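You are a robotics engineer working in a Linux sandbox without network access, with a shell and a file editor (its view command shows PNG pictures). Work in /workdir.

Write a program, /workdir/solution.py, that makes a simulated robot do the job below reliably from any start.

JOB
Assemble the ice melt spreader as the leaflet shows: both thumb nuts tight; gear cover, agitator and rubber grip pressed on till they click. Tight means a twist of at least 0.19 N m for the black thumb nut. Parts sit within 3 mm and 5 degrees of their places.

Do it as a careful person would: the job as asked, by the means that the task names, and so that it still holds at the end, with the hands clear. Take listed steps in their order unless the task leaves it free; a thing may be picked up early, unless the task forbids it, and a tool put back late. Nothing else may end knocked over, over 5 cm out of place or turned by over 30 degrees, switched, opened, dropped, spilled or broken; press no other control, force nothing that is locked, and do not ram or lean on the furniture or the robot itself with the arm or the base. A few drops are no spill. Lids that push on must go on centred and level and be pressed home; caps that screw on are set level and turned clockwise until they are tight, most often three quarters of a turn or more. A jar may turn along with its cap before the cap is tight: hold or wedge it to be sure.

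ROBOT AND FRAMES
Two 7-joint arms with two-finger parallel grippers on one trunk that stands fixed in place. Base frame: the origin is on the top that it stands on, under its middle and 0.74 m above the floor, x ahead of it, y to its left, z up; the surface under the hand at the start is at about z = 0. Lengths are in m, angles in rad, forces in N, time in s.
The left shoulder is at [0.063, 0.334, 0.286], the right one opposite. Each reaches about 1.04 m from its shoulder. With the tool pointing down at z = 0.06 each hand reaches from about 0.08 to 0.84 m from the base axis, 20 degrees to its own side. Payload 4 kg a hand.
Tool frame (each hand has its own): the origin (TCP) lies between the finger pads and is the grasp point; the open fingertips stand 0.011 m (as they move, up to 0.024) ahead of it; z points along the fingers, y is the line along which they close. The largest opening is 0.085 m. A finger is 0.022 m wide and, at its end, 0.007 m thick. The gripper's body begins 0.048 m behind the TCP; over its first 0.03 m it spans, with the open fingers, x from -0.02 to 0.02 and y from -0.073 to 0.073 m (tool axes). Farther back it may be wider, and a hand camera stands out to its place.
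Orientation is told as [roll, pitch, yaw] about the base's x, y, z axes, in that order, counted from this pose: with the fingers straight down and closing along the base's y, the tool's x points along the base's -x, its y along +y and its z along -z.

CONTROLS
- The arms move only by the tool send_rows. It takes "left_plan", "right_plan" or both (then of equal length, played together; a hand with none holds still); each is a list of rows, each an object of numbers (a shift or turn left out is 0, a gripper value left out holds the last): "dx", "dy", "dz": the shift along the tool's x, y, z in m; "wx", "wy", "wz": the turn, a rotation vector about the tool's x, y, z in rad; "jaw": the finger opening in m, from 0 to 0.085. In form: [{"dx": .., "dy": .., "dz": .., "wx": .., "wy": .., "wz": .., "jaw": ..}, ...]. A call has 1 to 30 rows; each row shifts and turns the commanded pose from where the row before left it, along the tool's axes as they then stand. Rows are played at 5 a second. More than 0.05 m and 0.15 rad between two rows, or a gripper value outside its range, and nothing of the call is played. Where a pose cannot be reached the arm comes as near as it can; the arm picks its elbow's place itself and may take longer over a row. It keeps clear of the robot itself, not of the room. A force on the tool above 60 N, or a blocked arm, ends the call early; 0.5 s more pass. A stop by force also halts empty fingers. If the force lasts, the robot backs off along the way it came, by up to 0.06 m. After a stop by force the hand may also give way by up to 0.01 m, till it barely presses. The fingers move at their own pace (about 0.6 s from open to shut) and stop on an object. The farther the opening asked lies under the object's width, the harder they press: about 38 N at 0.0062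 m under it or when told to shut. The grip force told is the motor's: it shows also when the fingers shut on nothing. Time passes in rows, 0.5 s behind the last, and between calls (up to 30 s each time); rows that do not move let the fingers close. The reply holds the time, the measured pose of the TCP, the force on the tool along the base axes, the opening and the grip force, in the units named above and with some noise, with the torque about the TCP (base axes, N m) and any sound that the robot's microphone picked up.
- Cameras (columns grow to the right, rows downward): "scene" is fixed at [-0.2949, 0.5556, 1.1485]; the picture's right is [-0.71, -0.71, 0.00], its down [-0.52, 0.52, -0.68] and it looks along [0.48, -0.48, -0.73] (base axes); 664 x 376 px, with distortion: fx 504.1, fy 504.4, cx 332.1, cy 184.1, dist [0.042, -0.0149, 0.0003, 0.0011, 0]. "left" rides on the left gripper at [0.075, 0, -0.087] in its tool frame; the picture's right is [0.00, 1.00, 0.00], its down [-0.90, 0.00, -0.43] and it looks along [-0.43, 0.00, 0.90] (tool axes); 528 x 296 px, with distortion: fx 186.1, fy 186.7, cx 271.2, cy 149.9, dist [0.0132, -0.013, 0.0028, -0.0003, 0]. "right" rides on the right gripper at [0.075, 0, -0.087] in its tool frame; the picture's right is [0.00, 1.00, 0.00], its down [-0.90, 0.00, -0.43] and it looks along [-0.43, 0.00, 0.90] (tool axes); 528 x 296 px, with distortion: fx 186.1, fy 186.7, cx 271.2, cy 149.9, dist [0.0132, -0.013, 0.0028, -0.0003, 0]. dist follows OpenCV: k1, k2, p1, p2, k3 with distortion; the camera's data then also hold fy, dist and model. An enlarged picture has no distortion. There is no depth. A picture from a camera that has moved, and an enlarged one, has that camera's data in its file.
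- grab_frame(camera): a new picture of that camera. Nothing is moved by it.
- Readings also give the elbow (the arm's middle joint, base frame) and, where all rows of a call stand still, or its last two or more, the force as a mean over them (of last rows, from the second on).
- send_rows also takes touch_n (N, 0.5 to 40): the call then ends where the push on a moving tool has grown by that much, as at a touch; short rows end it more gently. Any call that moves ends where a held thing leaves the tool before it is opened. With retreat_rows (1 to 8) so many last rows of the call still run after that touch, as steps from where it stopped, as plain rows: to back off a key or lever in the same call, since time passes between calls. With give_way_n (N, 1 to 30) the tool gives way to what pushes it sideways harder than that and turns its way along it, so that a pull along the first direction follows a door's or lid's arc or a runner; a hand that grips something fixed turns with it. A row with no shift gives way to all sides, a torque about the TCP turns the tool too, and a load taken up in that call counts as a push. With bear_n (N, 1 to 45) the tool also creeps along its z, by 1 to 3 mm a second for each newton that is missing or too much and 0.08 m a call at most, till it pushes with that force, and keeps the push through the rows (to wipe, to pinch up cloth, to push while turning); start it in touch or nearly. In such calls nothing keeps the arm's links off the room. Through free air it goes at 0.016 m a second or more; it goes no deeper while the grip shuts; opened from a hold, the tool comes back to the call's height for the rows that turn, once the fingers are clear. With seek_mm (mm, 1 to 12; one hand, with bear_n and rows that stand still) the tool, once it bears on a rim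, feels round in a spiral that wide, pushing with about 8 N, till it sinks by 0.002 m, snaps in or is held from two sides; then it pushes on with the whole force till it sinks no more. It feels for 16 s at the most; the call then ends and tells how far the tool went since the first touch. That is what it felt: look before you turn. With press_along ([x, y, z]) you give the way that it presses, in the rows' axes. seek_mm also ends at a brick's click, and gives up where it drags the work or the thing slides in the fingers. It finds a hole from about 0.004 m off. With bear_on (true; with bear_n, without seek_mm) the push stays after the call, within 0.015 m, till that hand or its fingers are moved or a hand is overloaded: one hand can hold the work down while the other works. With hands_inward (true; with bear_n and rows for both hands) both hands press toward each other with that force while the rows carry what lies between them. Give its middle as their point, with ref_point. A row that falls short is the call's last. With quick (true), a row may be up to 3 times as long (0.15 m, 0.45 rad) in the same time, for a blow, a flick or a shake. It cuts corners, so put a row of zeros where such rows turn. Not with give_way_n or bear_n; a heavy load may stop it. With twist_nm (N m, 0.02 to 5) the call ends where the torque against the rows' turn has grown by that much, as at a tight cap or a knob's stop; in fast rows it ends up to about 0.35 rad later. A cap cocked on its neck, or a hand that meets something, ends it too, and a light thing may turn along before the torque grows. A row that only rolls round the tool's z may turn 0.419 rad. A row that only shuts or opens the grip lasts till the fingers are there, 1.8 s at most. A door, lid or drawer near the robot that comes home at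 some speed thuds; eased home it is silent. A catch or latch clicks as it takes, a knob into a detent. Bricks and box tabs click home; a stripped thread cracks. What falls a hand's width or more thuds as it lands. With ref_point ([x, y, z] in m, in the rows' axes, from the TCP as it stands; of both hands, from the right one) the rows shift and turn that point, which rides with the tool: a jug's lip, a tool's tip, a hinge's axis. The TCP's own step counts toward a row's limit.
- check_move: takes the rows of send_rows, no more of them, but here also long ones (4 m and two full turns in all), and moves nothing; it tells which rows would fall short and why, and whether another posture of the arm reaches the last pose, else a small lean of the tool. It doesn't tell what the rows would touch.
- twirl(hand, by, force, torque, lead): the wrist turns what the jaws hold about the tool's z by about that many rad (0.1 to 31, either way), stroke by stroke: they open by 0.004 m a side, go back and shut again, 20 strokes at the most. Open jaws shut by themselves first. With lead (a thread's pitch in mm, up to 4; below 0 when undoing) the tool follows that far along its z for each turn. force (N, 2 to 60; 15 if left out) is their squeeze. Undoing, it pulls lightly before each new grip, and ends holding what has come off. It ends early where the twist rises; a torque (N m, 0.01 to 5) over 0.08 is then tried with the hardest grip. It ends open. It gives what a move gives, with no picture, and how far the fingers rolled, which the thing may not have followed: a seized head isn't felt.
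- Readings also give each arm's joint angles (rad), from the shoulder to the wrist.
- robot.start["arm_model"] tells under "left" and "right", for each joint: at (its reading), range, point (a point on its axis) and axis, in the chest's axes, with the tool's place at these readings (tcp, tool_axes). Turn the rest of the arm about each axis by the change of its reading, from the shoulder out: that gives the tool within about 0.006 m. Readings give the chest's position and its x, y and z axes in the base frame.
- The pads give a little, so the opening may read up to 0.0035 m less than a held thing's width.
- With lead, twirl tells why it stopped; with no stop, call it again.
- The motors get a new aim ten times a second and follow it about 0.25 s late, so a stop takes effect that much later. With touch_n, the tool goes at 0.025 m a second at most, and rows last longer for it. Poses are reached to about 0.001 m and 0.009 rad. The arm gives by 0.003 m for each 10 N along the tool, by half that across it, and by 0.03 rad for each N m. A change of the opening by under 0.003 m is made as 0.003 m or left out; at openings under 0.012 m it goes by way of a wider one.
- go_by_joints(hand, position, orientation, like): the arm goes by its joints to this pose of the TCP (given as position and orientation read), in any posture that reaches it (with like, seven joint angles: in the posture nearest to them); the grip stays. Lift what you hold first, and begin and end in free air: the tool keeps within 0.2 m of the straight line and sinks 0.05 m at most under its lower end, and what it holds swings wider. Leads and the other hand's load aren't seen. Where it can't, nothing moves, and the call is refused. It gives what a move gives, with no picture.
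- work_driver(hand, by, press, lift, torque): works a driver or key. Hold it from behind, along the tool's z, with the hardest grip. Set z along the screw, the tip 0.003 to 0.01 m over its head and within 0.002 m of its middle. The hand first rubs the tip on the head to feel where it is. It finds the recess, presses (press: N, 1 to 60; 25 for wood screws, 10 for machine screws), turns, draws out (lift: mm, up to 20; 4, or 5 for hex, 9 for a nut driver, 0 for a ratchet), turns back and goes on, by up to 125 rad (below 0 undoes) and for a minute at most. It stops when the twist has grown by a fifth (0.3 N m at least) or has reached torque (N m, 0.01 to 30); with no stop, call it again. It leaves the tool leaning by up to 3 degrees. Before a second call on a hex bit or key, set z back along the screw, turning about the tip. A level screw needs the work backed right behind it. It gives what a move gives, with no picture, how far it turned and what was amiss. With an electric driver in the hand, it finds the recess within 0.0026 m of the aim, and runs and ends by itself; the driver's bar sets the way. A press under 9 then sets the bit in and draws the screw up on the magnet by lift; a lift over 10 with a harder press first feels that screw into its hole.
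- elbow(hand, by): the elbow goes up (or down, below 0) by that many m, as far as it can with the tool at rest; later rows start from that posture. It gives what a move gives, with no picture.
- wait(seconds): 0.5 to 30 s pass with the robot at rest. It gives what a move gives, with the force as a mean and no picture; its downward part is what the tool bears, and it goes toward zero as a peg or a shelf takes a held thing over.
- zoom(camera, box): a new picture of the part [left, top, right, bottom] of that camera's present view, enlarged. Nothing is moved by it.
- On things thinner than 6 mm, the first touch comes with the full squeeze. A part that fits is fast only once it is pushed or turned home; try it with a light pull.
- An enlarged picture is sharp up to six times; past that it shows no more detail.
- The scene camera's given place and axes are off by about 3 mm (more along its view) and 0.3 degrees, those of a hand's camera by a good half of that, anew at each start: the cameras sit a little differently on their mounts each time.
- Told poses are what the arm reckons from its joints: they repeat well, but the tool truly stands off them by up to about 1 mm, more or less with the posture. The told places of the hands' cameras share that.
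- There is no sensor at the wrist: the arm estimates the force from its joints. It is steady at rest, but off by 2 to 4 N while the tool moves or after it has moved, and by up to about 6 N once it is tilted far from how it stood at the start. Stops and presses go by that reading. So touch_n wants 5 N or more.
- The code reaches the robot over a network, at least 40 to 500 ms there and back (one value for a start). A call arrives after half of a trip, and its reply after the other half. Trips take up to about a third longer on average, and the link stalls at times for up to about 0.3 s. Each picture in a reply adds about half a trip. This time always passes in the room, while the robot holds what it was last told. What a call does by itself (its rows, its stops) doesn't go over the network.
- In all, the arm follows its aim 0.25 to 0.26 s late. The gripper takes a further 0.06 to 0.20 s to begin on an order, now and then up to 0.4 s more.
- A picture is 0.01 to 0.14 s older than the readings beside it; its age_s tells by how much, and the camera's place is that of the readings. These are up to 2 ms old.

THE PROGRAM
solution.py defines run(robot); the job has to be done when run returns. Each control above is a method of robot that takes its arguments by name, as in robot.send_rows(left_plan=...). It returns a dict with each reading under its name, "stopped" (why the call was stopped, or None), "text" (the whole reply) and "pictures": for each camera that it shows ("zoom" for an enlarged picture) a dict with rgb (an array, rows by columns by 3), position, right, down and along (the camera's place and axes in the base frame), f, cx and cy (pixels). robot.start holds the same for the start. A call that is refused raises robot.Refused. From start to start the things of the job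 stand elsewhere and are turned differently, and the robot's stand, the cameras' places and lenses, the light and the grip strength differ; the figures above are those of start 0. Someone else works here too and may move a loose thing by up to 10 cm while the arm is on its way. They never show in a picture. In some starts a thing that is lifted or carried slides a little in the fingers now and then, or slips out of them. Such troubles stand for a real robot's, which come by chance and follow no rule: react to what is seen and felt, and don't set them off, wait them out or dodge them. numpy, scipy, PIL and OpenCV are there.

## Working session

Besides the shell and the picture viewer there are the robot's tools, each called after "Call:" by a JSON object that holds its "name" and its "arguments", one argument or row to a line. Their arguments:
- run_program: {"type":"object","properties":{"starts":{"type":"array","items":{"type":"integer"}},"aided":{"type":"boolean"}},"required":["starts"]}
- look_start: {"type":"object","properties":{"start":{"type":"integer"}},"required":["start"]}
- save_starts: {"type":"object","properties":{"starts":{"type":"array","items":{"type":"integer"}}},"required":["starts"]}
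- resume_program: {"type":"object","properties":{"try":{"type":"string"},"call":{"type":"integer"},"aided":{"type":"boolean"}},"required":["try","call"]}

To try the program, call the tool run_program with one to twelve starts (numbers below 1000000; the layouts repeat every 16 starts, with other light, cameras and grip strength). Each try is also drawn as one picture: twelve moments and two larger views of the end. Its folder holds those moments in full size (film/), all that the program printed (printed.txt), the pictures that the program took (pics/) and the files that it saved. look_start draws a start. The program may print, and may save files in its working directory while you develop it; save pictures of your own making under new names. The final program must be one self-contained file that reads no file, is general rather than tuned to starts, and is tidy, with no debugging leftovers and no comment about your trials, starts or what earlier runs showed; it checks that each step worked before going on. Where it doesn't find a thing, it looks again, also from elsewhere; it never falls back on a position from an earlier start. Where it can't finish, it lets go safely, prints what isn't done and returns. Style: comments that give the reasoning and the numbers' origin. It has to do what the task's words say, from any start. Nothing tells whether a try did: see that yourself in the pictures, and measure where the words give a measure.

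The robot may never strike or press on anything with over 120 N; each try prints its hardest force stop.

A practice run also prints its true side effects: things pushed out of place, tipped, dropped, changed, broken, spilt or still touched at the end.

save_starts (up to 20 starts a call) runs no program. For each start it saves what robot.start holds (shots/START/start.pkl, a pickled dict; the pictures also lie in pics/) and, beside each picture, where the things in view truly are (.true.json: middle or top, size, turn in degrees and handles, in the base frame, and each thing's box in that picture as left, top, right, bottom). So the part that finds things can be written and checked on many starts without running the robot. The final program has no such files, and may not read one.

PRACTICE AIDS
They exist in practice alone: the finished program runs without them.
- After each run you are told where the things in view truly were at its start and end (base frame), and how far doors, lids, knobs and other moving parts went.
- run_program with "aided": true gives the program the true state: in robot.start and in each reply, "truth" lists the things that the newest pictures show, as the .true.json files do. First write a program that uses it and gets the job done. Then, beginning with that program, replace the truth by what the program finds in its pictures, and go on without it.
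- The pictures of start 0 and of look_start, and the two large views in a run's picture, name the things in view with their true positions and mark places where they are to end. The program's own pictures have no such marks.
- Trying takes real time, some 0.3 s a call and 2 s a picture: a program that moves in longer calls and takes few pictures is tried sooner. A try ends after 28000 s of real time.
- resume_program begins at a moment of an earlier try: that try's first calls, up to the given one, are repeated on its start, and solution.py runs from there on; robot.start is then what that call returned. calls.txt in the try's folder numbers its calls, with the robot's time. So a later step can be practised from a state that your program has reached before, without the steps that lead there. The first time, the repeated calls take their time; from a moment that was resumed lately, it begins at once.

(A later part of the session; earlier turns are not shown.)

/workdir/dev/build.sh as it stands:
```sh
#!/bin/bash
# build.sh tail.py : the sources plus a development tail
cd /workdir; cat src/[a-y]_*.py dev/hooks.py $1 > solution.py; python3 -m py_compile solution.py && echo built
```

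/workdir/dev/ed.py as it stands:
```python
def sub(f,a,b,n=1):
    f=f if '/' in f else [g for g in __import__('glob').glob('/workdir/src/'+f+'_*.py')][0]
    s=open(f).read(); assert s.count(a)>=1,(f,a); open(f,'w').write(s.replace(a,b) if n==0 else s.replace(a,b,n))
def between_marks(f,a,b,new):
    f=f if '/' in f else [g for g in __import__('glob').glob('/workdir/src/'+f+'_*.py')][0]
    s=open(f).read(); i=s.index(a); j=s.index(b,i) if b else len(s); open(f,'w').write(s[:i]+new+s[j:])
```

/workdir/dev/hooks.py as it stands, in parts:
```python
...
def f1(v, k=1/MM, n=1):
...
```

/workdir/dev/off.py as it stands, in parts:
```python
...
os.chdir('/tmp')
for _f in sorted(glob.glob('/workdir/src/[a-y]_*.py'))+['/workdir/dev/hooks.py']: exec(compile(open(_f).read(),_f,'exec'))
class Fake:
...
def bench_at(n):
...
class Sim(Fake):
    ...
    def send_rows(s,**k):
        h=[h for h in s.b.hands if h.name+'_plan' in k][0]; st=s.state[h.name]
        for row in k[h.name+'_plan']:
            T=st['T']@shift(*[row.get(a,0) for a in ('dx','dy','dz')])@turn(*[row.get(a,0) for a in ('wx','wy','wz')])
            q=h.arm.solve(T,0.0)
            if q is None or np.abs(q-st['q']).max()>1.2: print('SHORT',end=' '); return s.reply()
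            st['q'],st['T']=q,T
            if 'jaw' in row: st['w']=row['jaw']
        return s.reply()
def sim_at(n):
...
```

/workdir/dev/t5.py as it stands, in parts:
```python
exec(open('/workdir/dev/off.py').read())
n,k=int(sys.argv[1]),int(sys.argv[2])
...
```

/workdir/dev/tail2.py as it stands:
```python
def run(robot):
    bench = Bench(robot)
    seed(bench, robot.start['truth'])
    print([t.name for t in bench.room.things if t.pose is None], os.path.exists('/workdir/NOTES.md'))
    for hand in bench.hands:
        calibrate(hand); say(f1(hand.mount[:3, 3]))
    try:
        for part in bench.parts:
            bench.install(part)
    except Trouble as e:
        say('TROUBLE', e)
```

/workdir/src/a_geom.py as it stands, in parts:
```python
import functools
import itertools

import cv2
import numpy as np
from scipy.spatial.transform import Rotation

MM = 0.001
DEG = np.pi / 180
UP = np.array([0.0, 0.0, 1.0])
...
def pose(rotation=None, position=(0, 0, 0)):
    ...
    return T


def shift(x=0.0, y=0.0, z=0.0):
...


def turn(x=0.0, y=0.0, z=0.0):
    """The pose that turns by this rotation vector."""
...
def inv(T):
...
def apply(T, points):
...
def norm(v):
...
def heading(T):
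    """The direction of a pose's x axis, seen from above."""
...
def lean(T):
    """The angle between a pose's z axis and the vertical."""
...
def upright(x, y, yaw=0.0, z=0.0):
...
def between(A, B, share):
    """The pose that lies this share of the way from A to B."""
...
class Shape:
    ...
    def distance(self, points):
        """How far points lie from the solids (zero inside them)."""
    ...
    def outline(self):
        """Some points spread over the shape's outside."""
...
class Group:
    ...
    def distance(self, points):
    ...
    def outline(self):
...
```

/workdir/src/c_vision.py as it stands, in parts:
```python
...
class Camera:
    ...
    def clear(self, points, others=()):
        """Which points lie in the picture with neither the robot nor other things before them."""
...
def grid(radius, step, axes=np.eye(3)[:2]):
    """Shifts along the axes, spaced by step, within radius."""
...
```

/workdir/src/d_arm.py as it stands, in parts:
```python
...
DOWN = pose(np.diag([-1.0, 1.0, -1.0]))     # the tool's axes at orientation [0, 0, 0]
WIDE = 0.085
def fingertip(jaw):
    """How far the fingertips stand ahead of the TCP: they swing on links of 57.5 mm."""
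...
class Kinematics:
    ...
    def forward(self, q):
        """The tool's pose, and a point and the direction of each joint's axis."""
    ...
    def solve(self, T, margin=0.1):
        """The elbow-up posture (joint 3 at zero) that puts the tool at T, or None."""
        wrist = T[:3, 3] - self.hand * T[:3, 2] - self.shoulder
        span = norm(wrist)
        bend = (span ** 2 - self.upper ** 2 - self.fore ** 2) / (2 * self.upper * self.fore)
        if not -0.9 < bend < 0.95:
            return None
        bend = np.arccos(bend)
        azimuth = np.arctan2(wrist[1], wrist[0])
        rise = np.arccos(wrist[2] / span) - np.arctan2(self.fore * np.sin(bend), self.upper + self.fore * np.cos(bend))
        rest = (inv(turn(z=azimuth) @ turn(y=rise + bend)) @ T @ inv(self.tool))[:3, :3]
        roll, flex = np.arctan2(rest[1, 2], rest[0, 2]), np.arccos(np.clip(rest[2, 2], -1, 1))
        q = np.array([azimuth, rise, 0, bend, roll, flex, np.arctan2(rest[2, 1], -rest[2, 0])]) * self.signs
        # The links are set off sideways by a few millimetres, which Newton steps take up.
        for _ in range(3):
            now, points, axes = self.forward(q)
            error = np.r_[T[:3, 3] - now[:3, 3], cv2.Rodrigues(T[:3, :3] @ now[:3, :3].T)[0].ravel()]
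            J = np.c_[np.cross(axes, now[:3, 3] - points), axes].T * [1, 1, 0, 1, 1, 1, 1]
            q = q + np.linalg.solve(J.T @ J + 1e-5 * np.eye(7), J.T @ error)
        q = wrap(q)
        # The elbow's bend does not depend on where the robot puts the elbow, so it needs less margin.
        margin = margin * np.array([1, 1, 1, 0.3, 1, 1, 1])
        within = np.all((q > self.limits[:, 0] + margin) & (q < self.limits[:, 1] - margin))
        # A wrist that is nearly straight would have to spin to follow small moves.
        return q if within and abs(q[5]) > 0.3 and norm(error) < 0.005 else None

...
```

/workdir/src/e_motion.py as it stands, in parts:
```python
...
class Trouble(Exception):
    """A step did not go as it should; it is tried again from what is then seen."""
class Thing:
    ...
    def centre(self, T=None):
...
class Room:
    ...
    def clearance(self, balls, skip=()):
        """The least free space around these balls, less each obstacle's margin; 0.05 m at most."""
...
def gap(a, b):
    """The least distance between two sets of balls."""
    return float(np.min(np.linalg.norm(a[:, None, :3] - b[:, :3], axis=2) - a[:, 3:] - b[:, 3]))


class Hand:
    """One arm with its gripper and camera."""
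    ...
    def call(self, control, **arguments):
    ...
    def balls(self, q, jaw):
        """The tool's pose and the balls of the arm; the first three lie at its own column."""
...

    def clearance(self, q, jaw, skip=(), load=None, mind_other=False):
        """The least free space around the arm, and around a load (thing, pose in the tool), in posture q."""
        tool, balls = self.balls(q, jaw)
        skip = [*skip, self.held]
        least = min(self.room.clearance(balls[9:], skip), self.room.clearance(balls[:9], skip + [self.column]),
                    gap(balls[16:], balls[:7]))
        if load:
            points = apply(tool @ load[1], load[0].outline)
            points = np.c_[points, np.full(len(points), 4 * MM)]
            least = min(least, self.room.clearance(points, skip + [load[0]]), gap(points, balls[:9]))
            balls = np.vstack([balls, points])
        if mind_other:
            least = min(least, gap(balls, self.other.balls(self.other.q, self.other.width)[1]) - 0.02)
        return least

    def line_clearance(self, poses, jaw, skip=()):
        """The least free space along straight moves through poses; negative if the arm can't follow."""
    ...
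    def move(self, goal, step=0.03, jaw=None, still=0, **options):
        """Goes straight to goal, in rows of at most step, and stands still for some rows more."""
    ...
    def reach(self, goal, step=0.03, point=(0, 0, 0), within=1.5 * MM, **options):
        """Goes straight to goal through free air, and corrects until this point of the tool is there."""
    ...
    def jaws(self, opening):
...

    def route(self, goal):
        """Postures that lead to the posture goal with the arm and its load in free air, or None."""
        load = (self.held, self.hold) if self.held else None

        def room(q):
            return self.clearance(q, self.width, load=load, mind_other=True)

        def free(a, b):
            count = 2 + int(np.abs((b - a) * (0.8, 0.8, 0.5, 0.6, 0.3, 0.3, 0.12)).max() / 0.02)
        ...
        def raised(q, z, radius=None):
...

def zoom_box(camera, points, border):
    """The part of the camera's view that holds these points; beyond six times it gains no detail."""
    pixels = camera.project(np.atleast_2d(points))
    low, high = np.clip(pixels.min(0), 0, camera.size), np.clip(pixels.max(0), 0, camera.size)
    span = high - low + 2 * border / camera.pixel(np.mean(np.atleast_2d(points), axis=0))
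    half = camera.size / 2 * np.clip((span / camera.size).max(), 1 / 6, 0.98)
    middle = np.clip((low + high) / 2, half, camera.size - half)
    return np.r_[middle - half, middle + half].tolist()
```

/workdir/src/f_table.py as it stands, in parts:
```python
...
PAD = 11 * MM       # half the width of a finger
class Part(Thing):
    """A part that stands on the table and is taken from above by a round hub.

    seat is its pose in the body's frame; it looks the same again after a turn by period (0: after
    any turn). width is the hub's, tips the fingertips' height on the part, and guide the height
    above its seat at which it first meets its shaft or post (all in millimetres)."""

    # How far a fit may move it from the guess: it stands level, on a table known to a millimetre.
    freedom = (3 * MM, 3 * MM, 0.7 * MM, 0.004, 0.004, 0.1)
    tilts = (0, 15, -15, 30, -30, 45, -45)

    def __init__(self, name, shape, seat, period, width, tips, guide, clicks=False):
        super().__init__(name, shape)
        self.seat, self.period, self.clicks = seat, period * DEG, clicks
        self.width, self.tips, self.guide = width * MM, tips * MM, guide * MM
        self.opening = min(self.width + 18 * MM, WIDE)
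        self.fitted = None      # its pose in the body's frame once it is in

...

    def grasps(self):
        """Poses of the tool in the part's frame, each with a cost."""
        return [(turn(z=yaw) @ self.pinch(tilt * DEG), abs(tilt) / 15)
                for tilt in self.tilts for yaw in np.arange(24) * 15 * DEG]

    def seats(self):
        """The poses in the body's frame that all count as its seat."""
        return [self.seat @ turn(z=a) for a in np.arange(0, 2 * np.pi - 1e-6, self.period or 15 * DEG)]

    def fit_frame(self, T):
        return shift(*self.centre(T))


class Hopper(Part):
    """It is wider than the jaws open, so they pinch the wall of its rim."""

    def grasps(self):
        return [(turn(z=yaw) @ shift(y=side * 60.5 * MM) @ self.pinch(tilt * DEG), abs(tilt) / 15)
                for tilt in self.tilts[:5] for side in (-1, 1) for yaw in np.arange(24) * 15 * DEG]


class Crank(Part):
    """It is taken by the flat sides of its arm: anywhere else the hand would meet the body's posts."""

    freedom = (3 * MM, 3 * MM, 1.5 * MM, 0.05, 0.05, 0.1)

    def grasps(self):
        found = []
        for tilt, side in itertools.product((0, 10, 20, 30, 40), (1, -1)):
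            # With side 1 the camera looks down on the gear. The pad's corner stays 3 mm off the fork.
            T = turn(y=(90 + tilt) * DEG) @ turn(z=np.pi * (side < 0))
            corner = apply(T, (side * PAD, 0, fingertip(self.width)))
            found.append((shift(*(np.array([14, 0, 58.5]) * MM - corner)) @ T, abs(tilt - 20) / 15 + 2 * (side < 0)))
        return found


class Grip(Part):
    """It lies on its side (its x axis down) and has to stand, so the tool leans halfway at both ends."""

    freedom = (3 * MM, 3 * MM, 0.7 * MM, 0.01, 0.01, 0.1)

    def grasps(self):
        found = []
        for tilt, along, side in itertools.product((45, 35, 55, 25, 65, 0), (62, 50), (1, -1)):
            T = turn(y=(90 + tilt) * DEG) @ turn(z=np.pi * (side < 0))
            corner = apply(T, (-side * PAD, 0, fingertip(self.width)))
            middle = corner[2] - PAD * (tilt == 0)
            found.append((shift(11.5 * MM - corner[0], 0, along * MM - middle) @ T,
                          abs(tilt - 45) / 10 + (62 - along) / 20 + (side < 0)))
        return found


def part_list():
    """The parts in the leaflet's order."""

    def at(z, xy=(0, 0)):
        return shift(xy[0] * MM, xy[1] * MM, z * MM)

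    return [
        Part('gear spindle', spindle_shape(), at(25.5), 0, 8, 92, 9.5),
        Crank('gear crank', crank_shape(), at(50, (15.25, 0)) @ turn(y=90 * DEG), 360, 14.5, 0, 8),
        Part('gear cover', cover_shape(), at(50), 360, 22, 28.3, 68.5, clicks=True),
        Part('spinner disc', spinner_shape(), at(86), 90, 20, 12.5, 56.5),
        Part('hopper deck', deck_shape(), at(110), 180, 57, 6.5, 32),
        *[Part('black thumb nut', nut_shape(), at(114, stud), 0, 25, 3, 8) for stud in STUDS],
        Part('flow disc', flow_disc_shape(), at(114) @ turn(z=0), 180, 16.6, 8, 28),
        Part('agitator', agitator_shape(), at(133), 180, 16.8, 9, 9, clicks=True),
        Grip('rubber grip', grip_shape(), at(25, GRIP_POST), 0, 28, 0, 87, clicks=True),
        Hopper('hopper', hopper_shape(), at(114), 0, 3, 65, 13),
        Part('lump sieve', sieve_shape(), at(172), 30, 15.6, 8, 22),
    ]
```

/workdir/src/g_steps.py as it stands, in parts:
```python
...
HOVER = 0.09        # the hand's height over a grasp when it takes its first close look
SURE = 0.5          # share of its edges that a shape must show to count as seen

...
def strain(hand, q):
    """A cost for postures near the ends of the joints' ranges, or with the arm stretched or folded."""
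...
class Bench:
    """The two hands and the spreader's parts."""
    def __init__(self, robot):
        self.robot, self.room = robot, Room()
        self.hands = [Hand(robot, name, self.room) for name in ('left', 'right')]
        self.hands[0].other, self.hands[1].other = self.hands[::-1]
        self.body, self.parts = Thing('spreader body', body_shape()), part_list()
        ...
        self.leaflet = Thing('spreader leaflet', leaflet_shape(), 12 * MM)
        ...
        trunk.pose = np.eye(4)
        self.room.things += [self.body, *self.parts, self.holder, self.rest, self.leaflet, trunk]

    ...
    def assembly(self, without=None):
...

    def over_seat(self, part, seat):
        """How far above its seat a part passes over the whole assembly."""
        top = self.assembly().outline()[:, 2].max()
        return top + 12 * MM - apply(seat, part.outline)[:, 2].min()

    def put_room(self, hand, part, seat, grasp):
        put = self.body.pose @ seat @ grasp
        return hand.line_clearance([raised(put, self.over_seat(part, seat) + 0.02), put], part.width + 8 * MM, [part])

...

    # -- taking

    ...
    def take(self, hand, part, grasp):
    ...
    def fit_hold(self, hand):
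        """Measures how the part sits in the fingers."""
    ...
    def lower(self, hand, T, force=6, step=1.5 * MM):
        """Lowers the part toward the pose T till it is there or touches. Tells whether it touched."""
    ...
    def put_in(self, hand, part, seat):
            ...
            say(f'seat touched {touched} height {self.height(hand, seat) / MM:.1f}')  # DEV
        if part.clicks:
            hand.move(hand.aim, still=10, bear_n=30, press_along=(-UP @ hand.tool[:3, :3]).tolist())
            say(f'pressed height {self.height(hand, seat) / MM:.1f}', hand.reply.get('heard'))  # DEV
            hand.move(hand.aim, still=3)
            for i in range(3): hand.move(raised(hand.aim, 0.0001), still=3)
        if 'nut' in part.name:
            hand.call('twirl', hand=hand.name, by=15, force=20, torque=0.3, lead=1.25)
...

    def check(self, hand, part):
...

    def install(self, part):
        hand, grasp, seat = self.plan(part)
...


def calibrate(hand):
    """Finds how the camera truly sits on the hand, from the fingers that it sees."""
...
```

```bash
cd /workdir; python3 - <<'EOF'
exec(open('dev/ed.py').read())
between_marks('e','    def route(self, goal):','def zoom_box','''    def follow(self, path):
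        """Goes by the joints through these postures."""
        for end in path:
            start = self.q
            # Short legs leave the robot no choice of its own about the way between.
            count = 1 + int(np.abs((end - start) * (1, 1, 1, 0.8, 0.6, 0.6, 0.25)).max() / 0.9)
            for q in np.linspace(start, end, count + 1)[1:]:
                self.aim = self.arm.forward(q)[0]
                angles = Rotation.from_matrix((self.aim @ DOWN)[:3, :3]).as_euler('xyz')
                reply = self.call('go_by_joints', hand=self.name, position=self.aim[:3, 3].tolist(),
                                  orientation=angles.tolist(), like=q.tolist())
                if reply['stopped'] or norm(self.tool[:3, 3] - self.aim[:3, 3]) > 0.01:
                    self.aim = self.tool
                    raise Trouble(f'the {self.name} arm was stopped on its way: {reply["stopped"]}')

    def rests(self):
        """Postures with the hand high: from leaning right back to hanging 0.4 m out, all round."""
        bends = ((-0.85, 1.7, 1.6), (-0.35, 2.1, 1.39), (-0.05, 1.95, 1.24), (0.3, 1.55, 1.29))
        return [np.array([azimuth, rise, 0, bend, 0, flex, 0]) * self.arm.signs
                for azimuth in np.arange(-105, 106, 15) * DEG for rise, bend, flex in bends]

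    def route(self, goal, other):
        """The shortest chain of postures to goal through free air, with the other arm in posture other."""
        avoid = self.other.balls(other, self.other.width)[1]

        @functools.lru_cache(None)
        def room(q):
            return self.clearance(np.array(q), self.width, load=self.held and (self.held, self.hold), avoid=avoid)

        ends = [(self.arm.forward(q)[0], room(tuple(q))) for q in (self.q, goal)]

        def roomy(q):
            """2 cm of free air; less only close to an end of the way that has less itself."""
            tool = self.arm.forward(q)[0][:3, 3]
            return room(tuple(q)) >= min([0.02] + [left - 2 * MM + 0.15 * norm(tool - T[:3, 3]) for T, left in ends])

        def free(a, b):
            count = 2 + int(np.abs((b - a) * (0.8, 0.8, 0.5, 0.6, 0.3, 0.3, 0.12)).max() / 0.02)
            return all(roomy(a + (b - a) * i / count) for i in sorted(range(1, count), key=lambda i: -(i & -i)))

        if norm(goal - self.q) < 0.02 or free(self.q, goal):
            return [goal]
        above = [self.arm.solve(shift(z=z) @ T) for T, _ in ends for z in (0.05, 0.11, 0.2)]
        nodes = np.array([self.q, goal] + [q for q in above + self.rests() if q is not None and roomy(q)])
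        lengths = 0.3 + np.linalg.norm((nodes[:, None] - nodes) * (1, 1, 1, 1, 0.5, 0.5, 0.15), axis=2)
        lengths[0, 1], good = np.inf, set()
        # Legs are checked only once the shortest chain uses them.
        for _ in range(500):
            before = dijkstra(lengths, indices=0, return_predecessors=True)[1]
            if before[1] < 0:
                break
            chain = [1]
            while chain[0] != 0:
                chain.insert(0, before[chain[0]])
            for leg in zip(chain, chain[1:]):
                if leg not in good and not free(*nodes[list(leg)]):
                    lengths[leg] = lengths[leg[::-1]] = np.inf
                    break
                good.add(leg)
            else:
                return list(nodes[chain[1:]])
        return None

    def retreats(self, postures):
        """Where this arm may wait while the other one takes these postures, the best place first."""
        wanted = np.vstack([self.other.balls(q, WIDE)[1][::2] for q in postures])

        def room(q):
            return gap(self.balls(q, self.width)[1], wanted)

        # Each arm keeps to its own side, where it is seldom in the way.
        spots = [(min(room(q), 0.15) - 0.1 * abs(q[1] + 0.85) - 0.03 * abs(q[0]), q) for q in self.rests()
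                 if room(q) > 0.04 and self.clearance(q, self.width) > 0.03]
        return [self.q] * (room(self.q) > 0.07) + [q for _, q in sorted(spots, key=lambda spot: -spot[0])[:5]]

    def travel(self, T, later=()):
        """Goes to the pose T through free air; the other arm makes way for it and for later poses."""
        wanted = [self.arm.solve(pose) for pose in (T, *later)]
        if wanted[0] is None:
            raise Trouble(f'the {self.name} arm cannot reach its goal')
        for drawn_in in (False, True):
            for spot in self.other.retreats([q for q in wanted if q is not None]):
                mine = self.route(wanted[0], spot)
                theirs = [] if spot is self.other.q or mine is None else self.other.route(spot, self.q)
                if mine is not None and theirs is not None:
                    self.other.follow(theirs)
                    return self.follow(mine)
            # The arms may block each other; then this one draws in first.
            paths = (self.route(spot, self.other.q) for spot in self.retreats([self.other.q]) if spot is not self.q)
            self.follow([] if drawn_in else next(filter(None, paths), []))
        raise Trouble(f'the {self.name} arm finds no free way')


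''')
sub('e','skip=(), load=None, mind_other=False):','skip=(), load=None, avoid=None):')
sub('e','''        if mind_other:
            least = min(least, gap(balls, self.other.balls(self.other.q, self.other.width)[1]) - 0.02)
''','''        if avoid is not None:
            least = min(least, gap(balls, avoid) - 0.02)
''')
sub('a','from scipy.spatial.transform','from scipy.sparse.csgraph import dijkstra\nfrom scipy.spatial.distance import cdist\nfrom scipy.spatial.transform')
sub('e','np.linalg.norm(a[:, None, :3] - b[:, :3], axis=2) - a[:, 3:]','cdist(a[:, :3], b[:, :3]) - a[:, 3:]')
between_marks('g','    def put_room(','    # -- taking','''    def passage(self, hand, T, height, jaw, part):
        """A cost for going down to the tool pose T from this height above it; infinite without room."""
        key = (hand.name, part.name, round(height, 3), (np.round(T, 4) + 0.0).tobytes())
        if key not in self.passages:
            q = hand.arm.solve(T, 0.2)
            room = -1 if q is None else hand.line_clearance([raised(T, height), T], jaw, [part])
            self.passages[key] = np.inf if room < 0 else strain(hand, q) + max(0.0, 1 - room / 0.008)
        return self.passages[key]

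    def take_cost(self, hand, part, T, grasp):
        return self.passage(hand, T @ grasp, HOVER, part.opening, part)

    def best_seat(self, hand, part, grasp):
        """Of the part's equal seats, the one that the hand reaches best with this grasp, and its cost."""
        return min(((self.passage(hand, self.body.pose @ seat @ grasp, self.over_seat(part, seat) + 0.02,
                                  part.width + 8 * MM, part), seat) for seat in part.seats()), key=FIRST)

    def plan(self, part, T, limit=np.inf):
        """The cost, the hand and the grasp with which the part goes best from the pose T to its seat."""
        best = (limit, None, None)
        for (grasp, cost), hand in itertools.product(sorted(part.grasps(), key=lambda entry: entry[1]), self.hands):
            if cost < best[0] and part.fits_with(grasp):
                cost += 0.5 * self.take_cost(hand, part, T, grasp)
                if cost < best[0]:
                    best = min(best, (cost + self.best_seat(hand, part, grasp)[0], hand, grasp), key=FIRST)
        return best

    def free_spots(self, part):
        """Empty places on the table between the things on it, first those that both hands reach well."""
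        known = [thing for thing in self.room.things if thing.pose is not None]
        table = cv2.convexHull(np.float32([thing.centre()[:2] for thing in known]))
        spots = []
        for x, y, _ in grid(0.36, 0.04) + (0.4, 0, 0):
            column = np.array([[x, y, z, 0.0] for z in (0.06, 0.1)])
            others = [thing for thing in known if thing is not part]
            room = min(thing.shape.distance(apply(inv(thing.pose), [(x, y, 0.01), (x, y, 0.1)])).min() for thing in others)
            if room > part.radius + 0.012 and cv2.pointPolygonTest(table, (x, y), False) > 0:
                spots.append((np.hypot(x - 0.4, y) - 3 * min(room - part.radius, 0.05), np.array([x, y, 0])))
        return [spot for _, spot in sorted(spots, key=FIRST)]

    def detour(self, part, limit):
        """A hand, a grasp and a place to put the part down, from where it goes in at a cost below limit."""
        takes = [(cost + self.take_cost(hand, part, part.pose, grasp), hand, grasp)
                 for grasp, cost in part.grasps() for hand in self.hands]
        takes = sorted([take for take in takes if take[0] < np.inf], key=FIRST)[:6]
        lying = part.lying(part.pose)
        for spot in self.free_spots(part)[:25] if takes else []:
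            options = []
            for angle in np.arange(12) * 30 * DEG:
                T = shift(*spot) @ turn(z=angle) @ shift(*-part.centre(lying) * (1, 1, 0)) @ lying
                cost, hand, grasp = min(((c + self.take_cost(h, part, T, g), h, g) for c, h, g in takes), key=FIRST)
                if cost < np.inf:
                    options.append((cost, hand, grasp, T))
            for _, hand, grasp, T in sorted(options, key=FIRST)[:12 if part.period or not part.stands else 1]:
                if self.plan(part, T, limit)[1]:
                    return hand, grasp, T
        return None

''')
sub('g','''            column = np.array([[x, y, z, 0.0] for z in (0.06, 0.1)])
''','')
sub('g','SURE = 0.5 ','FIRST = operator.itemgetter(0)\nSURE = 0.5 ')
sub('a','import itertools\n','import itertools\nimport operator\n')
sub('g','''        self.room.things += [''','''        self.passages = {}
        self.room.things += [''')
between_marks('g','    def install(self, part):','def calibrate','''    def set_down(self, hand, T):
        """Puts the part in the hand down on the table at the pose T."""
        part = hand.held
        hand.travel(raised(T @ inv(hand.hold), HOVER), [T @ inv(hand.hold)])
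        self.fit_hold(hand)
        hand.reach(raised(T @ inv(hand.hold), 8 * MM))
        self.lower(hand, raised(T, -6 * MM))
        part.pose, hand.held = hand.tool @ hand.hold, None
        hand.jaws(part.opening)
        hand.move(raised(hand.aim, HOVER))

    def install(self, part):
        self.passages.clear()
        cost, hand, grasp = self.plan(part, part.pose)
        # Setting a part down and taking it anew is worth it where the hand would lean 30 degrees.
        detour = cost > 3.5 and (self.detour(part, 2.5) or self.detour(part, min(cost - 1, 9)))
        if detour:
            hand, grasp, T = detour
            say(f'== {part.name}: detour by {hand.name}, tilt {np.degrees(lean(part.pose @ grasp @ DOWN)):.0f} cost {cost:.1f} to {f1(T[:2, 3], n=0)}')  # DEV
            self.take(hand, part, grasp)
            self.set_down(hand, T)
            self.passages.clear()
            cost, hand, grasp = self.plan(part, part.pose)
        if hand is None:
            raise Trouble(f'no hand can bring the {part.name} to its place')
        say(f'== {part.name}: {hand.name}, tilt {np.degrees(lean(part.pose @ grasp @ DOWN)):.0f} cost {cost:.1f}')  # DEV
        seat = self.best_seat(hand, part, grasp)[1]
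        self.take(hand, part, grasp)
        self.put_in(hand, part, seat)
        self.check(hand, part)


''')
sub('g','''        if part.clicks:
            hand.move(hand.aim, still=10, bear_n=30, press_along=(-UP @ hand.tool[:3, :3]).tolist())
''','''        if part.clicks:
            self.lower(hand, raised(hand.tool @ hand.hold, -0.04), 32)
''')
sub('g','''            hand.move(hand.aim, still=3)
            for i in range(3): hand.move(raised(hand.aim, 0.0001), still=3)
''','')
sub('f','''    def fit_frame(self, T):
        return shift(*self.centre(T))
''','''    def fits_with(self, grasp):
        """Whether it can be put in with this grasp, not just carried."""
        return True

    def lying(self, T):
        """Its pose when it rests on the bare table, at the place and heading of T."""
        return upright(*T[:2, 3], heading(T))

    def fit_frame(self, T):
        return shift(*self.centre(T))


class Nut(Part):
    def fits_with(self, grasp):
        """The wrist can turn it only if the fingers stand along its axis."""
        return lean(grasp @ DOWN) < 0.01
''')
sub('f','''    tilts = (0,''','''    stands = True
    tilts = (0,''')
sub('f','''    freedom = (3 * MM, 3 * MM, 1.5 * MM, 0.05, 0.05, 0.1)
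''','''    freedom = (3 * MM, 3 * MM, 1.5 * MM, 0.05, 0.05, 0.1)
    stands = False

    def lying(self, T):
        """On the table it rests on its gear and its knob, and its axle rises by 21 degrees."""
        return upright(*T[:2, 3], np.arctan2(T[1, 2], T[0, 2]), 18.5 * MM) @ turn(y=69 * DEG)
''')
sub('f','''    freedom = (3 * MM, 3 * MM, 0.7 * MM, 0.01, 0.01, 0.1)
''','''    freedom = (3 * MM, 3 * MM, 0.7 * MM, 0.01, 0.01, 0.1)
    stands = False

    def lying(self, T):
        return upright(*T[:2, 3], np.arctan2(T[1, 2], T[0, 2]), 14.5 * MM) @ turn(y=90 * DEG)
''')
sub('f',"*[Part('black thumb nut'","*[Nut('black thumb nut'")
EOF
cat > dev/t4.py <<'EOF'
exec(open('/workdir/dev/off.py').read())
Bench.fit_part=lambda *a:None; Bench.fit_body=lambda *a,**k:None; Bench.fit_spindle=lambda *a:None; Bench.fit_hold=lambda *a:None; Bench.check=lambda *a:None
Hand.look=lambda *a,**k:None
def say(*a):
    if a[0].startswith('=='):
        w=a[0].split(':'); print(w[0].split()[-1],w[1].replace(', tilt ','').replace(' cost ','/').replace('left','l').replace('right','r').replace(' detour by','D').strip(),end=' | ')
for n in map(int,sys.argv[1:]):
    b=sim_at(n); t0=time.time(); print(n,end=': ')
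    for p in b.parts:
        try:
            if p.pose is None: raise Trouble('?')
            b.install(p)
        except Trouble as e:
            print('!!',p.name,e,end=' | '); p.fitted=p.seat; p.pose=b.body.pose@p.seat
            for h in b.hands: h.held=None
    print('%.0fs %d calls'%(time.time()-t0,b.robot.n),flush=True)
EOF
python3 dev/t4.py 0 2 4 6 8 10 12 14 > /tmp/o1 2>&1 & python3 dev/t4.py 1 3 5 7 9 11 13 15 > /tmp/o2 2>&1; wait; cat /tmp/o1 /tmp/o2
```

```text
0: spindle l0/0.2 | crank D l9/inf to 277 147 | crank r1/3.0 | cover l0/0.7 | disc r0/1.1 | deck l0/0.2 | nut l0/1.2 | nut D r45/inf to 320 80 | !! black thumb nut no hand can bring the black thumb nut to its place | disc l0/0.9 | agitator l0/0.3 | !! rubber grip no hand can bring the rubber grip to its place | hopper r0/0.1 | sieve r15/1.1 | 33s 238 calls
2: spindle l0/0.1 | crank r1/1.1 | cover l0/0.5 | disc r0/0.3 | !! spinner disc the right arm finds no free way | deck r0/0.3 | nut l0/1.2 | nut l0/1.1 | disc l0/0.8 | agitator r0/0.6 | grip r45/1.5 | hopper r0/0.0 | sieve r0/0.1 | 16s 227 calls
4: spindle l0/0.1 | crank D r6/4.9 to 445 76 | crank r1/3.2 | cover l0/1.0 | disc r15/1.9 | !! spinner disc the right arm finds no free way | deck l0/0.1 | nut l0/1.4 | nut l0/1.4 | disc l0/0.9 | !! agitator ? | grip D r45/inf to 476 -27 | grip r45/0.6 | hopper r0/0.5 | sieve r30/2.4 | 41s 233 calls
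6: spindle l0/0.5 | crank l4/2.7 | cover l15/2.6 | disc l15/1.3 | deck l0/0.6 | nut r0/1.3 | nut l0/1.1 | disc r15/2.1 | agitator r15/1.2 | grip r45/0.3 | hopper l0/0.2 | sieve l15/1.1 | 25s 249 calls
8: spindle r0/0.0 | crank r10/2.4 | cover l0/0.5 | disc l0/0.1 | deck r0/0.1 | nut r0/1.1 | nut r0/1.0 | disc l0/0.8 | agitator r0/0.0 | grip r45/0.5 | hopper r0/0.0 | sieve l15/1.2 | 17s 245 calls
10: spindle r0/0.2 | crank D l1/4.5 to 275 84 | crank r1/2.3 | cover l0/0.6 | disc r0/0.2 | deck r0/0.2 | nut D r15/inf to 400 0 | !! black thumb nut no hand can bring the black thumb nut to its place | nut l0/1.6 | disc r0/1.0 | agitator l15/1.2 | !! agitator the left arm finds no free way | !! rubber grip no hand can bring the rubber grip to its place | hopper r0/0.0 | sieve r0/0.2 | 21s 217 calls
12: spindle l0/0.3 | crank D r11/3.9 to 215 123 | crank l9/1.8 | cover l0/0.4 | disc r0/0.6 | deck r0/0.6 | nut l0/1.0 | !! black thumb nut ? | disc l0/0.8 | agitator l0/0.1 | grip r35/2.4 | hopper r0/0.1 | sieve r0/0.2 | 17s 240 calls
14: spindle l0/0.1 | crank r1/0.9 | cover l0/0.4 | disc l0/0.1 | deck r0/0.6 | nut l0/1.4 | nut D r15/inf to 360 -40 | !! black thumb nut no hand can bring the black thumb nut to its place | disc l0/1.0 | agitator l0/0.1 | grip r45/2.2 | hopper r0/0.1 | sieve r0/0.2 | 19s 241 calls
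1: spindle r0/0.1 | crank D r20/inf to 518 145 | crank l11/1.7 | cover r0/0.7 | disc l15/1.2 | deck l0/0.1 | nut r0/1.1 | nut r0/1.0 | disc r0/0.7 | agitator l0/0.2 | grip l45/1.0 | hopper r0/0.0 | sieve r15/1.1 | 18s 260 calls
3: spindle l0/0.4 | crank D l1/inf to 370 44 | crank l21/5.5 | SHORT cover r0/0.7 | disc l15/1.3 | deck l0/0.5 | nut l0/1.3 | nut r0/1.6 | !! black thumb nut the right arm finds no free way | disc l15/2.2 | agitator l0/0.3 | grip D r0/inf to 334 -37 | grip l45/0.8 | hopper r0/0.2 | sieve l0/0.3 | 45s 250 calls
5: spindle r0/0.0 | crank D l9/inf to 361 165 | crank r21/4.3 | cover l0/0.8 | disc r0/0.0 | deck l0/0.5 | nut r0/1.3 | nut r0/1.4 | disc r0/0.8 | agitator r0/0.1 | grip l45/0.3 | hopper r0/0.0 | sieve r15/1.2 | 48s 264 calls
7: spindle r0/0.2 | crank r1/2.5 | cover l0/0.7 | disc r0/0.5 | deck r0/0.3 | nut D r15/inf to 440 -80 | !! black thumb nut no hand can bring the black thumb nut to its place | nut l0/1.2 | !! black thumb nut the left arm finds no free way | disc r0/1.1 | agitator r0/0.2 | grip D r45/inf to 196 -88 | grip r25/3.1 | hopper r0/0.0 | sieve r0/0.1 | 24s 231 calls
9: spindle l0/0.0 | crank r11/2.3 | cover l0/0.4 | disc r0/0.0 | deck l0/0.0 | nut l0/1.1 | nut r0/1.0 | disc r0/0.8 | agitator r0/0.0 | grip D l0/inf to 275 78 | grip r45/0.9 | hopper r0/0.0 | sieve r15/1.5 | 19s 261 calls
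11: spindle l0/0.0 | crank r10/1.9 | cover r0/0.6 | disc l15/1.4 | deck l0/0.0 | nut r0/1.2 | nut r0/1.1 | disc r15/2.1 | agitator l0/0.0 | grip r45/0.2 | !! rubber grip the right arm finds no free way | hopper r0/0.1 | sieve l0/0.2 | 19s 233 calls
13: spindle l15/1.1 | !! gear crank no hand can bring the gear crank to its place | cover l0/0.8 | disc l0/0.9 | deck l0/0.5 | !! black thumb nut no hand can bring the black thumb nut to its place | nut l0/1.4 | disc l0/1.2 | agitator l0/0.8 | grip D r45/4.0 to 395 45 | grip l35/2.6 | !! rubber grip the left arm finds no free way | hopper r0/0.3 | sieve r0/1.2 | 152s 199 calls
15: spindle r15/1.3 | !! gear crank no hand can bring the gear crank to its place | cover r0/0.6 | !! gear cover the right arm finds no free way | disc l30/2.5 | deck l15/2.3 | nut r0/1.1 | nut D r15/inf to 400 40 | !! black thumb nut the right arm finds no free way | disc r0/0.9 | agitator r0/0.0 | !! agitator the right arm finds no free way | grip l35/1.4 | hopper r0/0.2 | sieve l0/1.5 | 53s 176 calls
```

```bash
cd /workdir; python3 - <<'EOF'
exec(open('dev/ed.py').read())
sub('g',"part.pose, hand.held = hand.tool @ hand.hold, None","part.pose, hand.held = part.lying(hand.tool @ hand.hold), None")
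EOF
cat > dev/t5.py <<'EOF'
exec(open('/workdir/dev/off.py').read())
def why(b,p,h,T,jaw,load=None):
    q=h.arm.solve(T,0.2) if np.shape(T)==(4,4) else T
    if q is None: return 'noIK'
    _,balls=h.balls(q,jaw); out=[]
    for t in b.room.things:
        if t.pose is None or t is p: continue
        bb=balls[9:] if t is h.column else balls
        d=t.shape.distance(apply(inv(t.pose),bb[:,:3]))-bb[:,3]-t.margin
        out.append((d.min(),t.name.split()[-1]))
    c=h.clearance(q,jaw,[p])
    return '%.0f %s'%(min(out)[0]/MM,min(out)[1])+(' (%.0f)'%(c/MM) if c<min(out)[0]-1e-4 else '')
if __name__=='__main__':
  n,k=int(sys.argv[1]),int(sys.argv[2])
  b=bench_at(n)
  for p in b.parts[:k]: p.fitted=p.seat; p.pose=b.body.pose@p.seat
  p=b.parts[k]; print(n,p.name,f1(p.pose[:3,3],n=0))
  for h in b.hands:
    for what in sys.argv[4:]:
        print(h.name,what,' | '.join(why(b,p,h,(p.pose if what=='take' else b.body.pose@p.seat)@g,p.opening if what=='take' else p.width+8*MM) for g,c in eval('p.grasps()[%s]'%sys.argv[3])))
EOF
python3 dev/t5.py 0 9 -4: take; python3 dev/t5.py 10 9 -4: take; python3 dev/t5.py 13 1 : take put; python3 dev/t5.py 15 1 : take put;  python3 dev/t5.py 13 5 ::12 take put
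```

```text
0 rubber grip 215 -104 14
left take -11 body | -11 body | -7 body | -7 body
right take noIK | noIK | noIK | noIK
10 rubber grip 431 -238 14
left take -22 nut | -3 deck | -22 nut | -13 deck
right take noIK | -3 deck | noIK | -13 deck
13 gear crank 236 -395 19
left take noIK | noIK | noIK | noIK | noIK | noIK | noIK | noIK | -45 column | -45 column
left put -7 spindle | 3 body | noIK | noIK | noIK | noIK | noIK | noIK | noIK | noIK
right take noIK | noIK | noIK | noIK | noIK | noIK | noIK | noIK | noIK | noIK
right put noIK | 3 body | noIK | 3 body | noIK | 4 body | noIK | 4 body | noIK | 4 body
15 gear crank 287 -152 19
left take 44 hopper (29) | noIK | 43 grip (29) | noIK | 41 grip (28) | noIK | 40 grip (25) | 40 grip (25) | noIK | noIK
left put noIK | noIK | noIK | noIK | noIK | noIK | noIK | noIK | noIK | noIK
right take 44 hopper (29) | 46 grip (29) | noIK | noIK | 41 grip (28) | 41 grip (28) | 40 grip (25) | 40 grip (25) | 38 grip (22) | 38 grip (22)
right put -22 column | -26 column | -51 column | -51 column | -51 column | -51 column | noIK | noIK | noIK | noIK
13 black thumb nut 210 -35 0
left take 52 trunk (5) | 89 trunk (5) | 81 trunk (6) | noIK | noIK | 97 disc (6) | 91 disc (6) | noIK | -2 trunk | 74 disc (6) | noIK | noIK | noIK | 54 disc (6)
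left put 2 deck | 2 deck | noIK | 3 deck | 1 column | noIK | noIK | -28 column | -28 column | noIK | noIK | -51 column | -51 column | noIK
right take 52 trunk (5) | 89 trunk (5) | 81 trunk (6) | 65 trunk (6) | 31 trunk (6) | 97 disc (6) | 91 disc (6) | 44 trunk (6) | -2 trunk | 74 disc (6) | noIK | noIK | -24 trunk | 54 disc (6)
right put noIK | noIK | noIK | noIK | noIK | 3 deck | noIK | noIK | noIK | 3 deck | noIK | noIK | noIK | 3 deck
```

```bash
cd /workdir; python3 - <<'EOF'
exec(open('dev/ed.py').read())
between_marks('f','''    def grasps(self):
        found = []
        for tilt, side in''','class Grip','''    def grasps(self):
        # With side 1 the camera looks down on the gear. The pad's corner stays 3 mm off the fork.
        found = [(crosswise(tilt, side, self.width, 14, 58.5, -1), abs(tilt - 20) / 15 + 1.5 * (side < 0))
                 for tilt in (0, 10, 20, 30, 40) for side in (1, -1)]
        # Just to move it, the round sleeve on its axle allows the hand to lean any way.
        return found + [(turn(z=roll * DEG) @ crosswise(tilt, side, self.width, 10, 37),
                         1 + abs(tilt - 20) / 20 + abs(roll) / 20)
                        for tilt in (-25, -10, 5, 20, 35, 50) for side in (1, -1) for roll in (0, -18, 18, -35, 35)]

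    def fits_with(self, grasp):
        return grasp[2, 3] > 52 * MM


''')
between_marks('f','''    def grasps(self):
        found = []
        for tilt, along, side in''','def part_list','''    def grasps(self):
        return [(turn(z=roll * DEG) @ crosswise(tilt, side, self.width, 5.5 if roll else 11.5, along),
                 abs(tilt - 45) / 20 + (60 - along) / 30 + abs(roll) / 15 + 0.5 * (side < 0))
                for tilt in (45, 35, 55, 25, 10, -10, -30) for along in (60, 45, 28) for side in (1, -1)
                for roll in (0, -15, 15)]

    def fits_with(self, grasp):
        return grasp[2, 2] < -0.4 and grasp[2, 3] > 40 * MM


def crosswise(tilt, side, width, depth, along, corner=0):
    """The tool's pose across a part that lies with its x axis down. The fingers lean by tilt degrees
    toward the part's -z end and reach depth mm below its axis; their ends lie at z = along mm, or with
    corner = -1 the corner nearer that end does."""
    T = turn(y=(90 + tilt) * DEG) @ turn(z=np.pi * (side < 0))
    ends = apply(T, [(side * PAD, 0, fingertip(width)), (-side * PAD, 0, fingertip(width))])
    at = ends[0] if corner else (ends[:, 0].max(), 0, ends[ends[:, 0].argmax(), 2] if abs(tilt) > 20 else ends[:, 2].mean())
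    return shift(*(np.array([depth, 0, along]) * MM - at)) @ T


''')
sub('d','if not -0.9 < bend < 0.95:','if not -0.9 < bend < 0.985:')
between_marks('g','    def over_seat(','    def passage(','''    def over_seat(self, part, seat):
        """How far above its seat a part hangs clear of all that stands under it."""
        own, below = apply(seat, part.outline), self.assembly().outline()
        near = cdist(below[:, :2], own[:, :2]).min(1) < 20 * MM
        return max(below[near, 2].max() - own[:, 2].min(), part.guide) + 12 * MM

''')
sub('g',"self.over_seat(part, seat) + 0.02,\n                                  part.width + 8 * MM, part), seat) for seat in part.seats()), key=FIRST)","height, part.width + 8 * MM, part), seat)\n                    for seat in part.seats()), key=FIRST)")
sub('g','''        return min(((self.passage(hand, self.body.pose @ seat''','''        height = self.over_seat(part, part.seat) + 5 * MM
        return min(((self.passage(hand, self.body.pose @ seat''')
sub('e','''        raise Trouble(f'the {self.name} arm finds no free way')''','''        stuck(self, wanted)  # DEV
        raise Trouble(f'the {self.name} arm finds no free way')''')
open('dev/hooks.py','a').write('''def stuck(h, wanted):
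    load = h.held and (h.held, h.hold)
    say('STUCK start %.1f goal %.1f' % tuple(h.clearance(q, h.width, load=load) / MM for q in (h.q, wanted[0])), 'spots', len(h.other.retreats([q for q in wanted if q is not None])), f1(h.q, 1, 2), '|', f1(wanted[0], 1, 2), '|', f1(h.other.q, 1, 2))
''')
sub('dev/t4.py',"def say(*a):\n","def say(*a):\n    if a[0].startswith('STUCK'): print(*a,end=' ')\n")
sub('dev/t4.py',"print(w[0].split()[-1],","(float(w[1].split('cost')[1].split()[0])>2 or 'detour' in a[0]) and print(w[0].split()[-1],")
EOF
python3 dev/t4.py 0 2 4 6 8 10 12 14 > /tmp/o1 2>&1 & python3 dev/t4.py 1 3 5 7 9 11 13 15 > /tmp/o2 2>&1; wait; cat /tmp/o1 /tmp/o2
```

```text
0: crank D l9/inf to 277 147 | crank r1/3.0 | nut D l30/inf to 320 80 | grip D l10/inf to 399 18 | 29s 286 calls
2: STUCK start 50.0 goal 35.6 spots 0 0.00 -0.85 -0.00 1.70 -0.00 1.60 -0.00 | 1.55 0.64 0.00 1.57 0.00 0.93 -0.95 | 1.03 0.76 0.00 1.27 0.00 1.11 -1.83 !! spinner disc the right arm finds no free way | 9s 222 calls
4: crank D r6/4.4 to 445 76 | crank r1/3.2 | STUCK start 50.0 goal 17.9 spots 0 -0.26 -0.85 -0.00 1.70 -0.00 1.60 -0.00 | 1.49 0.73 0.00 1.41 0.31 0.98 1.55 | 1.25 0.81 0.00 1.17 -0.00 1.16 2.36 !! spinner disc the right arm finds no free way | !! agitator ? | sieve r30/2.4 | 40s 214 calls
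6: crank l4/2.2 | cover l15/2.6 | disc r15/2.1 | 12s 243 calls
8: crank r10/2.4 | 9s 241 calls
10: crank D l1/4.0 to 275 84 | crank r1/2.3 | nut D r15/inf to 400 0 | STUCK start 50.0 goal 12.2 spots 0 -0.00 -0.85 0.00 1.70 0.00 1.60 0.00 | 1.38 1.00 0.00 0.86 0.17 1.08 2.44 | 0.39 0.21 0.00 1.90 -0.00 1.03 -1.77 !! agitator the left arm finds no free way | grip l29/2.6 | 12s 257 calls
12: crank r11/3.4 | !! black thumb nut ? | 8s 220 calls
14: nut D r15/inf to 360 -40 | 10s 258 calls
1: crank D r20/inf to 518 145 | 12s 256 calls
3: crank D l1/inf to 370 44 | crank l21/5.0 | SHORT STUCK start 50.0 goal 6.8 spots 0 0.00 -0.85 -0.00 1.70 -0.00 1.60 -0.00 | 1.34 1.03 0.00 0.78 0.00 1.33 1.21 | 0.29 0.27 0.00 1.84 -0.00 1.03 2.44 !! black thumb nut the right arm finds no free way | disc l15/2.2 | grip r29/2.9 | 46s 232 calls
5: crank D l9/inf to 361 165 | crank r21/3.8 | 45s 262 calls
7: nut D r15/inf to 440 -80 | STUCK start 31.3 goal 5.2 spots 0 0.26 -0.85 0.00 1.70 0.00 1.60 0.00 | 1.40 0.92 0.00 1.03 0.00 1.19 -1.36 | 0.14 0.14 0.00 2.01 0.00 0.99 0.14 !! black thumb nut the left arm finds no free way | 10s 233 calls
9: crank r11/2.3 | grip l29/3.3 | 8s 239 calls
11: disc r15/2.1 | STUCK start 50.0 goal 23.9 spots 0 0.00 -0.85 -0.00 1.70 -0.00 1.60 -0.00 | 1.72 0.90 0.00 1.40 0.73 1.32 -2.37 | 0.45 0.34 0.00 1.79 -0.00 1.01 2.21 !! rubber grip the right arm finds no free way | 9s 229 calls
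13: crank D r36/inf to 177 201 | crank r1/2.1 | SHORT grip r25/3.0 | 15s 260 calls
15: !! gear crank no hand can bring the gear crank to its place | STUCK start 50.0 goal 13.7 spots 0 0.00 -0.85 -0.00 1.70 -0.00 1.60 -0.00 | 1.39 1.03 0.00 0.71 0.00 1.41 -0.64 | -0.00 -0.85 0.00 1.70 0.00 1.60 0.00 !! gear cover the right arm finds no free way | disc l30/2.5 | deck l15/2.3 | nut D r15/inf to 400 40 | STUCK start 50.0 goal 47.8 spots 0 0.00 -0.85 -0.00 1.70 -0.00 1.60 -0.00 | 1.38 1.19 0.00 0.46 -0.01 1.23 0.03 | -0.00 -0.85 0.00 1.70 0.00 1.60 0.00 !! black thumb nut the right arm finds no free way | STUCK start 50.0 goal 17.7 spots 0 0.00 -0.85 -0.00 1.70 -0.00 1.60 -0.00 | 1.35 0.52 0.00 1.54 -0.00 1.08 0.50 | -0.00 -0.85 0.00 1.70 0.00 1.60 0.00 !! agitator the right arm finds no free way | 34s 173 calls
```

```bash
cd /workdir; python3 - <<'EOF'
exec(open('dev/ed.py').read())
sub('e','''            return gap(self.balls(q, self.width)[1], wanted)
''','''            """The shoulder cannot get out of the way, so the free space counts only farther out."""
            balls = self.balls(q, self.width)[1]
            return min(gap(balls[3:], wanted), 0.06 + 3 * gap(balls[1:3], wanted))
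''')
sub('e','if room(q) > 0.04 and','if room(q) > 0.06 and')
sub('e','(room(self.q) > 0.07)','(room(self.q) > 0.09)')
sub('e','''        spots = [(min(room(q), 0.15)''','''        spots = [(min(room(q), 0.16)''')
sub('dev/off.py',"print('SHORT',end=' ')","print('SHORT',h.name,f1(st['q'],1,2),[f.name for f in traceback.extract_stack()[-5:-2]],end=' ')")
EOF
python3 dev/t4.py 2 4 10 13 > /tmp/o1 2>&1 & python3 dev/t4.py 3 7 11 15 > /tmp/o2 2>&1; wait; cat /tmp/o1 /tmp/o2; dev/build.sh dev/tail2.py
```

```text
2: 8s 240 calls
4: crank D r6/4.4 to 445 76 | crank r1/3.2 | !! agitator ? | sieve r30/2.4 | 31s 236 calls
10: crank D l1/4.0 to 275 84 | crank r1/2.3 | nut D r15/inf to 400 0 | STUCK start 50.0 goal 12.2 spots 0 -0.00 -0.85 0.00 1.70 0.00 1.60 0.00 | 1.38 1.00 0.00 0.86 0.17 1.08 2.44 | 0.39 0.21 0.00 1.90 -0.00 1.03 -1.77 !! agitator the left arm finds no free way | grip l29/2.6 | 11s 259 calls
13: crank D r36/inf to 177 201 | crank r1/2.1 | SHORT left 1.31 1.15 0.00 0.27 -0.00 1.72 0.21 ['install', 'put_in', 'move'] grip r25/3.0 | 14s 262 calls
3: crank D l1/inf to 370 44 | crank l21/5.0 | SHORT left -0.00 0.44 0.00 2.40 -0.00 0.30 -1.99 ['put_in', 'lower', 'move'] disc l15/2.2 | grip r29/2.9 | 37s 256 calls
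7: STUCK start 50.0 goal 10.0 spots 0 0.00 -0.85 -0.00 1.70 -0.00 1.60 -0.00 | 1.39 0.79 0.00 1.30 0.00 1.05 2.43 | 0.26 -0.85 0.00 1.70 0.00 1.60 0.00 !! hopper deck the right arm finds no free way | nut D r15/inf to 440 -80 | 10s 238 calls
11: disc r15/2.1 | 9s 251 calls
15: !! gear crank no hand can bring the gear crank to its place | STUCK start 50.0 goal 13.7 spots 0 0.00 -0.85 -0.00 1.70 -0.00 1.60 -0.00 | 1.39 1.03 0.00 0.71 0.00 1.41 -0.64 | -0.52 -0.85 0.00 1.70 0.00 1.60 0.00 !! gear cover the right arm finds no free way | disc l30/2.5 | deck l15/2.3 | nut D r15/inf to 400 40 | STUCK start 50.0 goal 47.8 spots 0 0.00 -0.85 -0.00 1.70 -0.00 1.60 -0.00 | 1.38 1.19 0.00 0.46 -0.01 1.23 0.03 | -0.00 -0.85 0.00 1.70 0.00 1.60 0.00 !! black thumb nut the right arm finds no free way | 33s 185 calls
built
```

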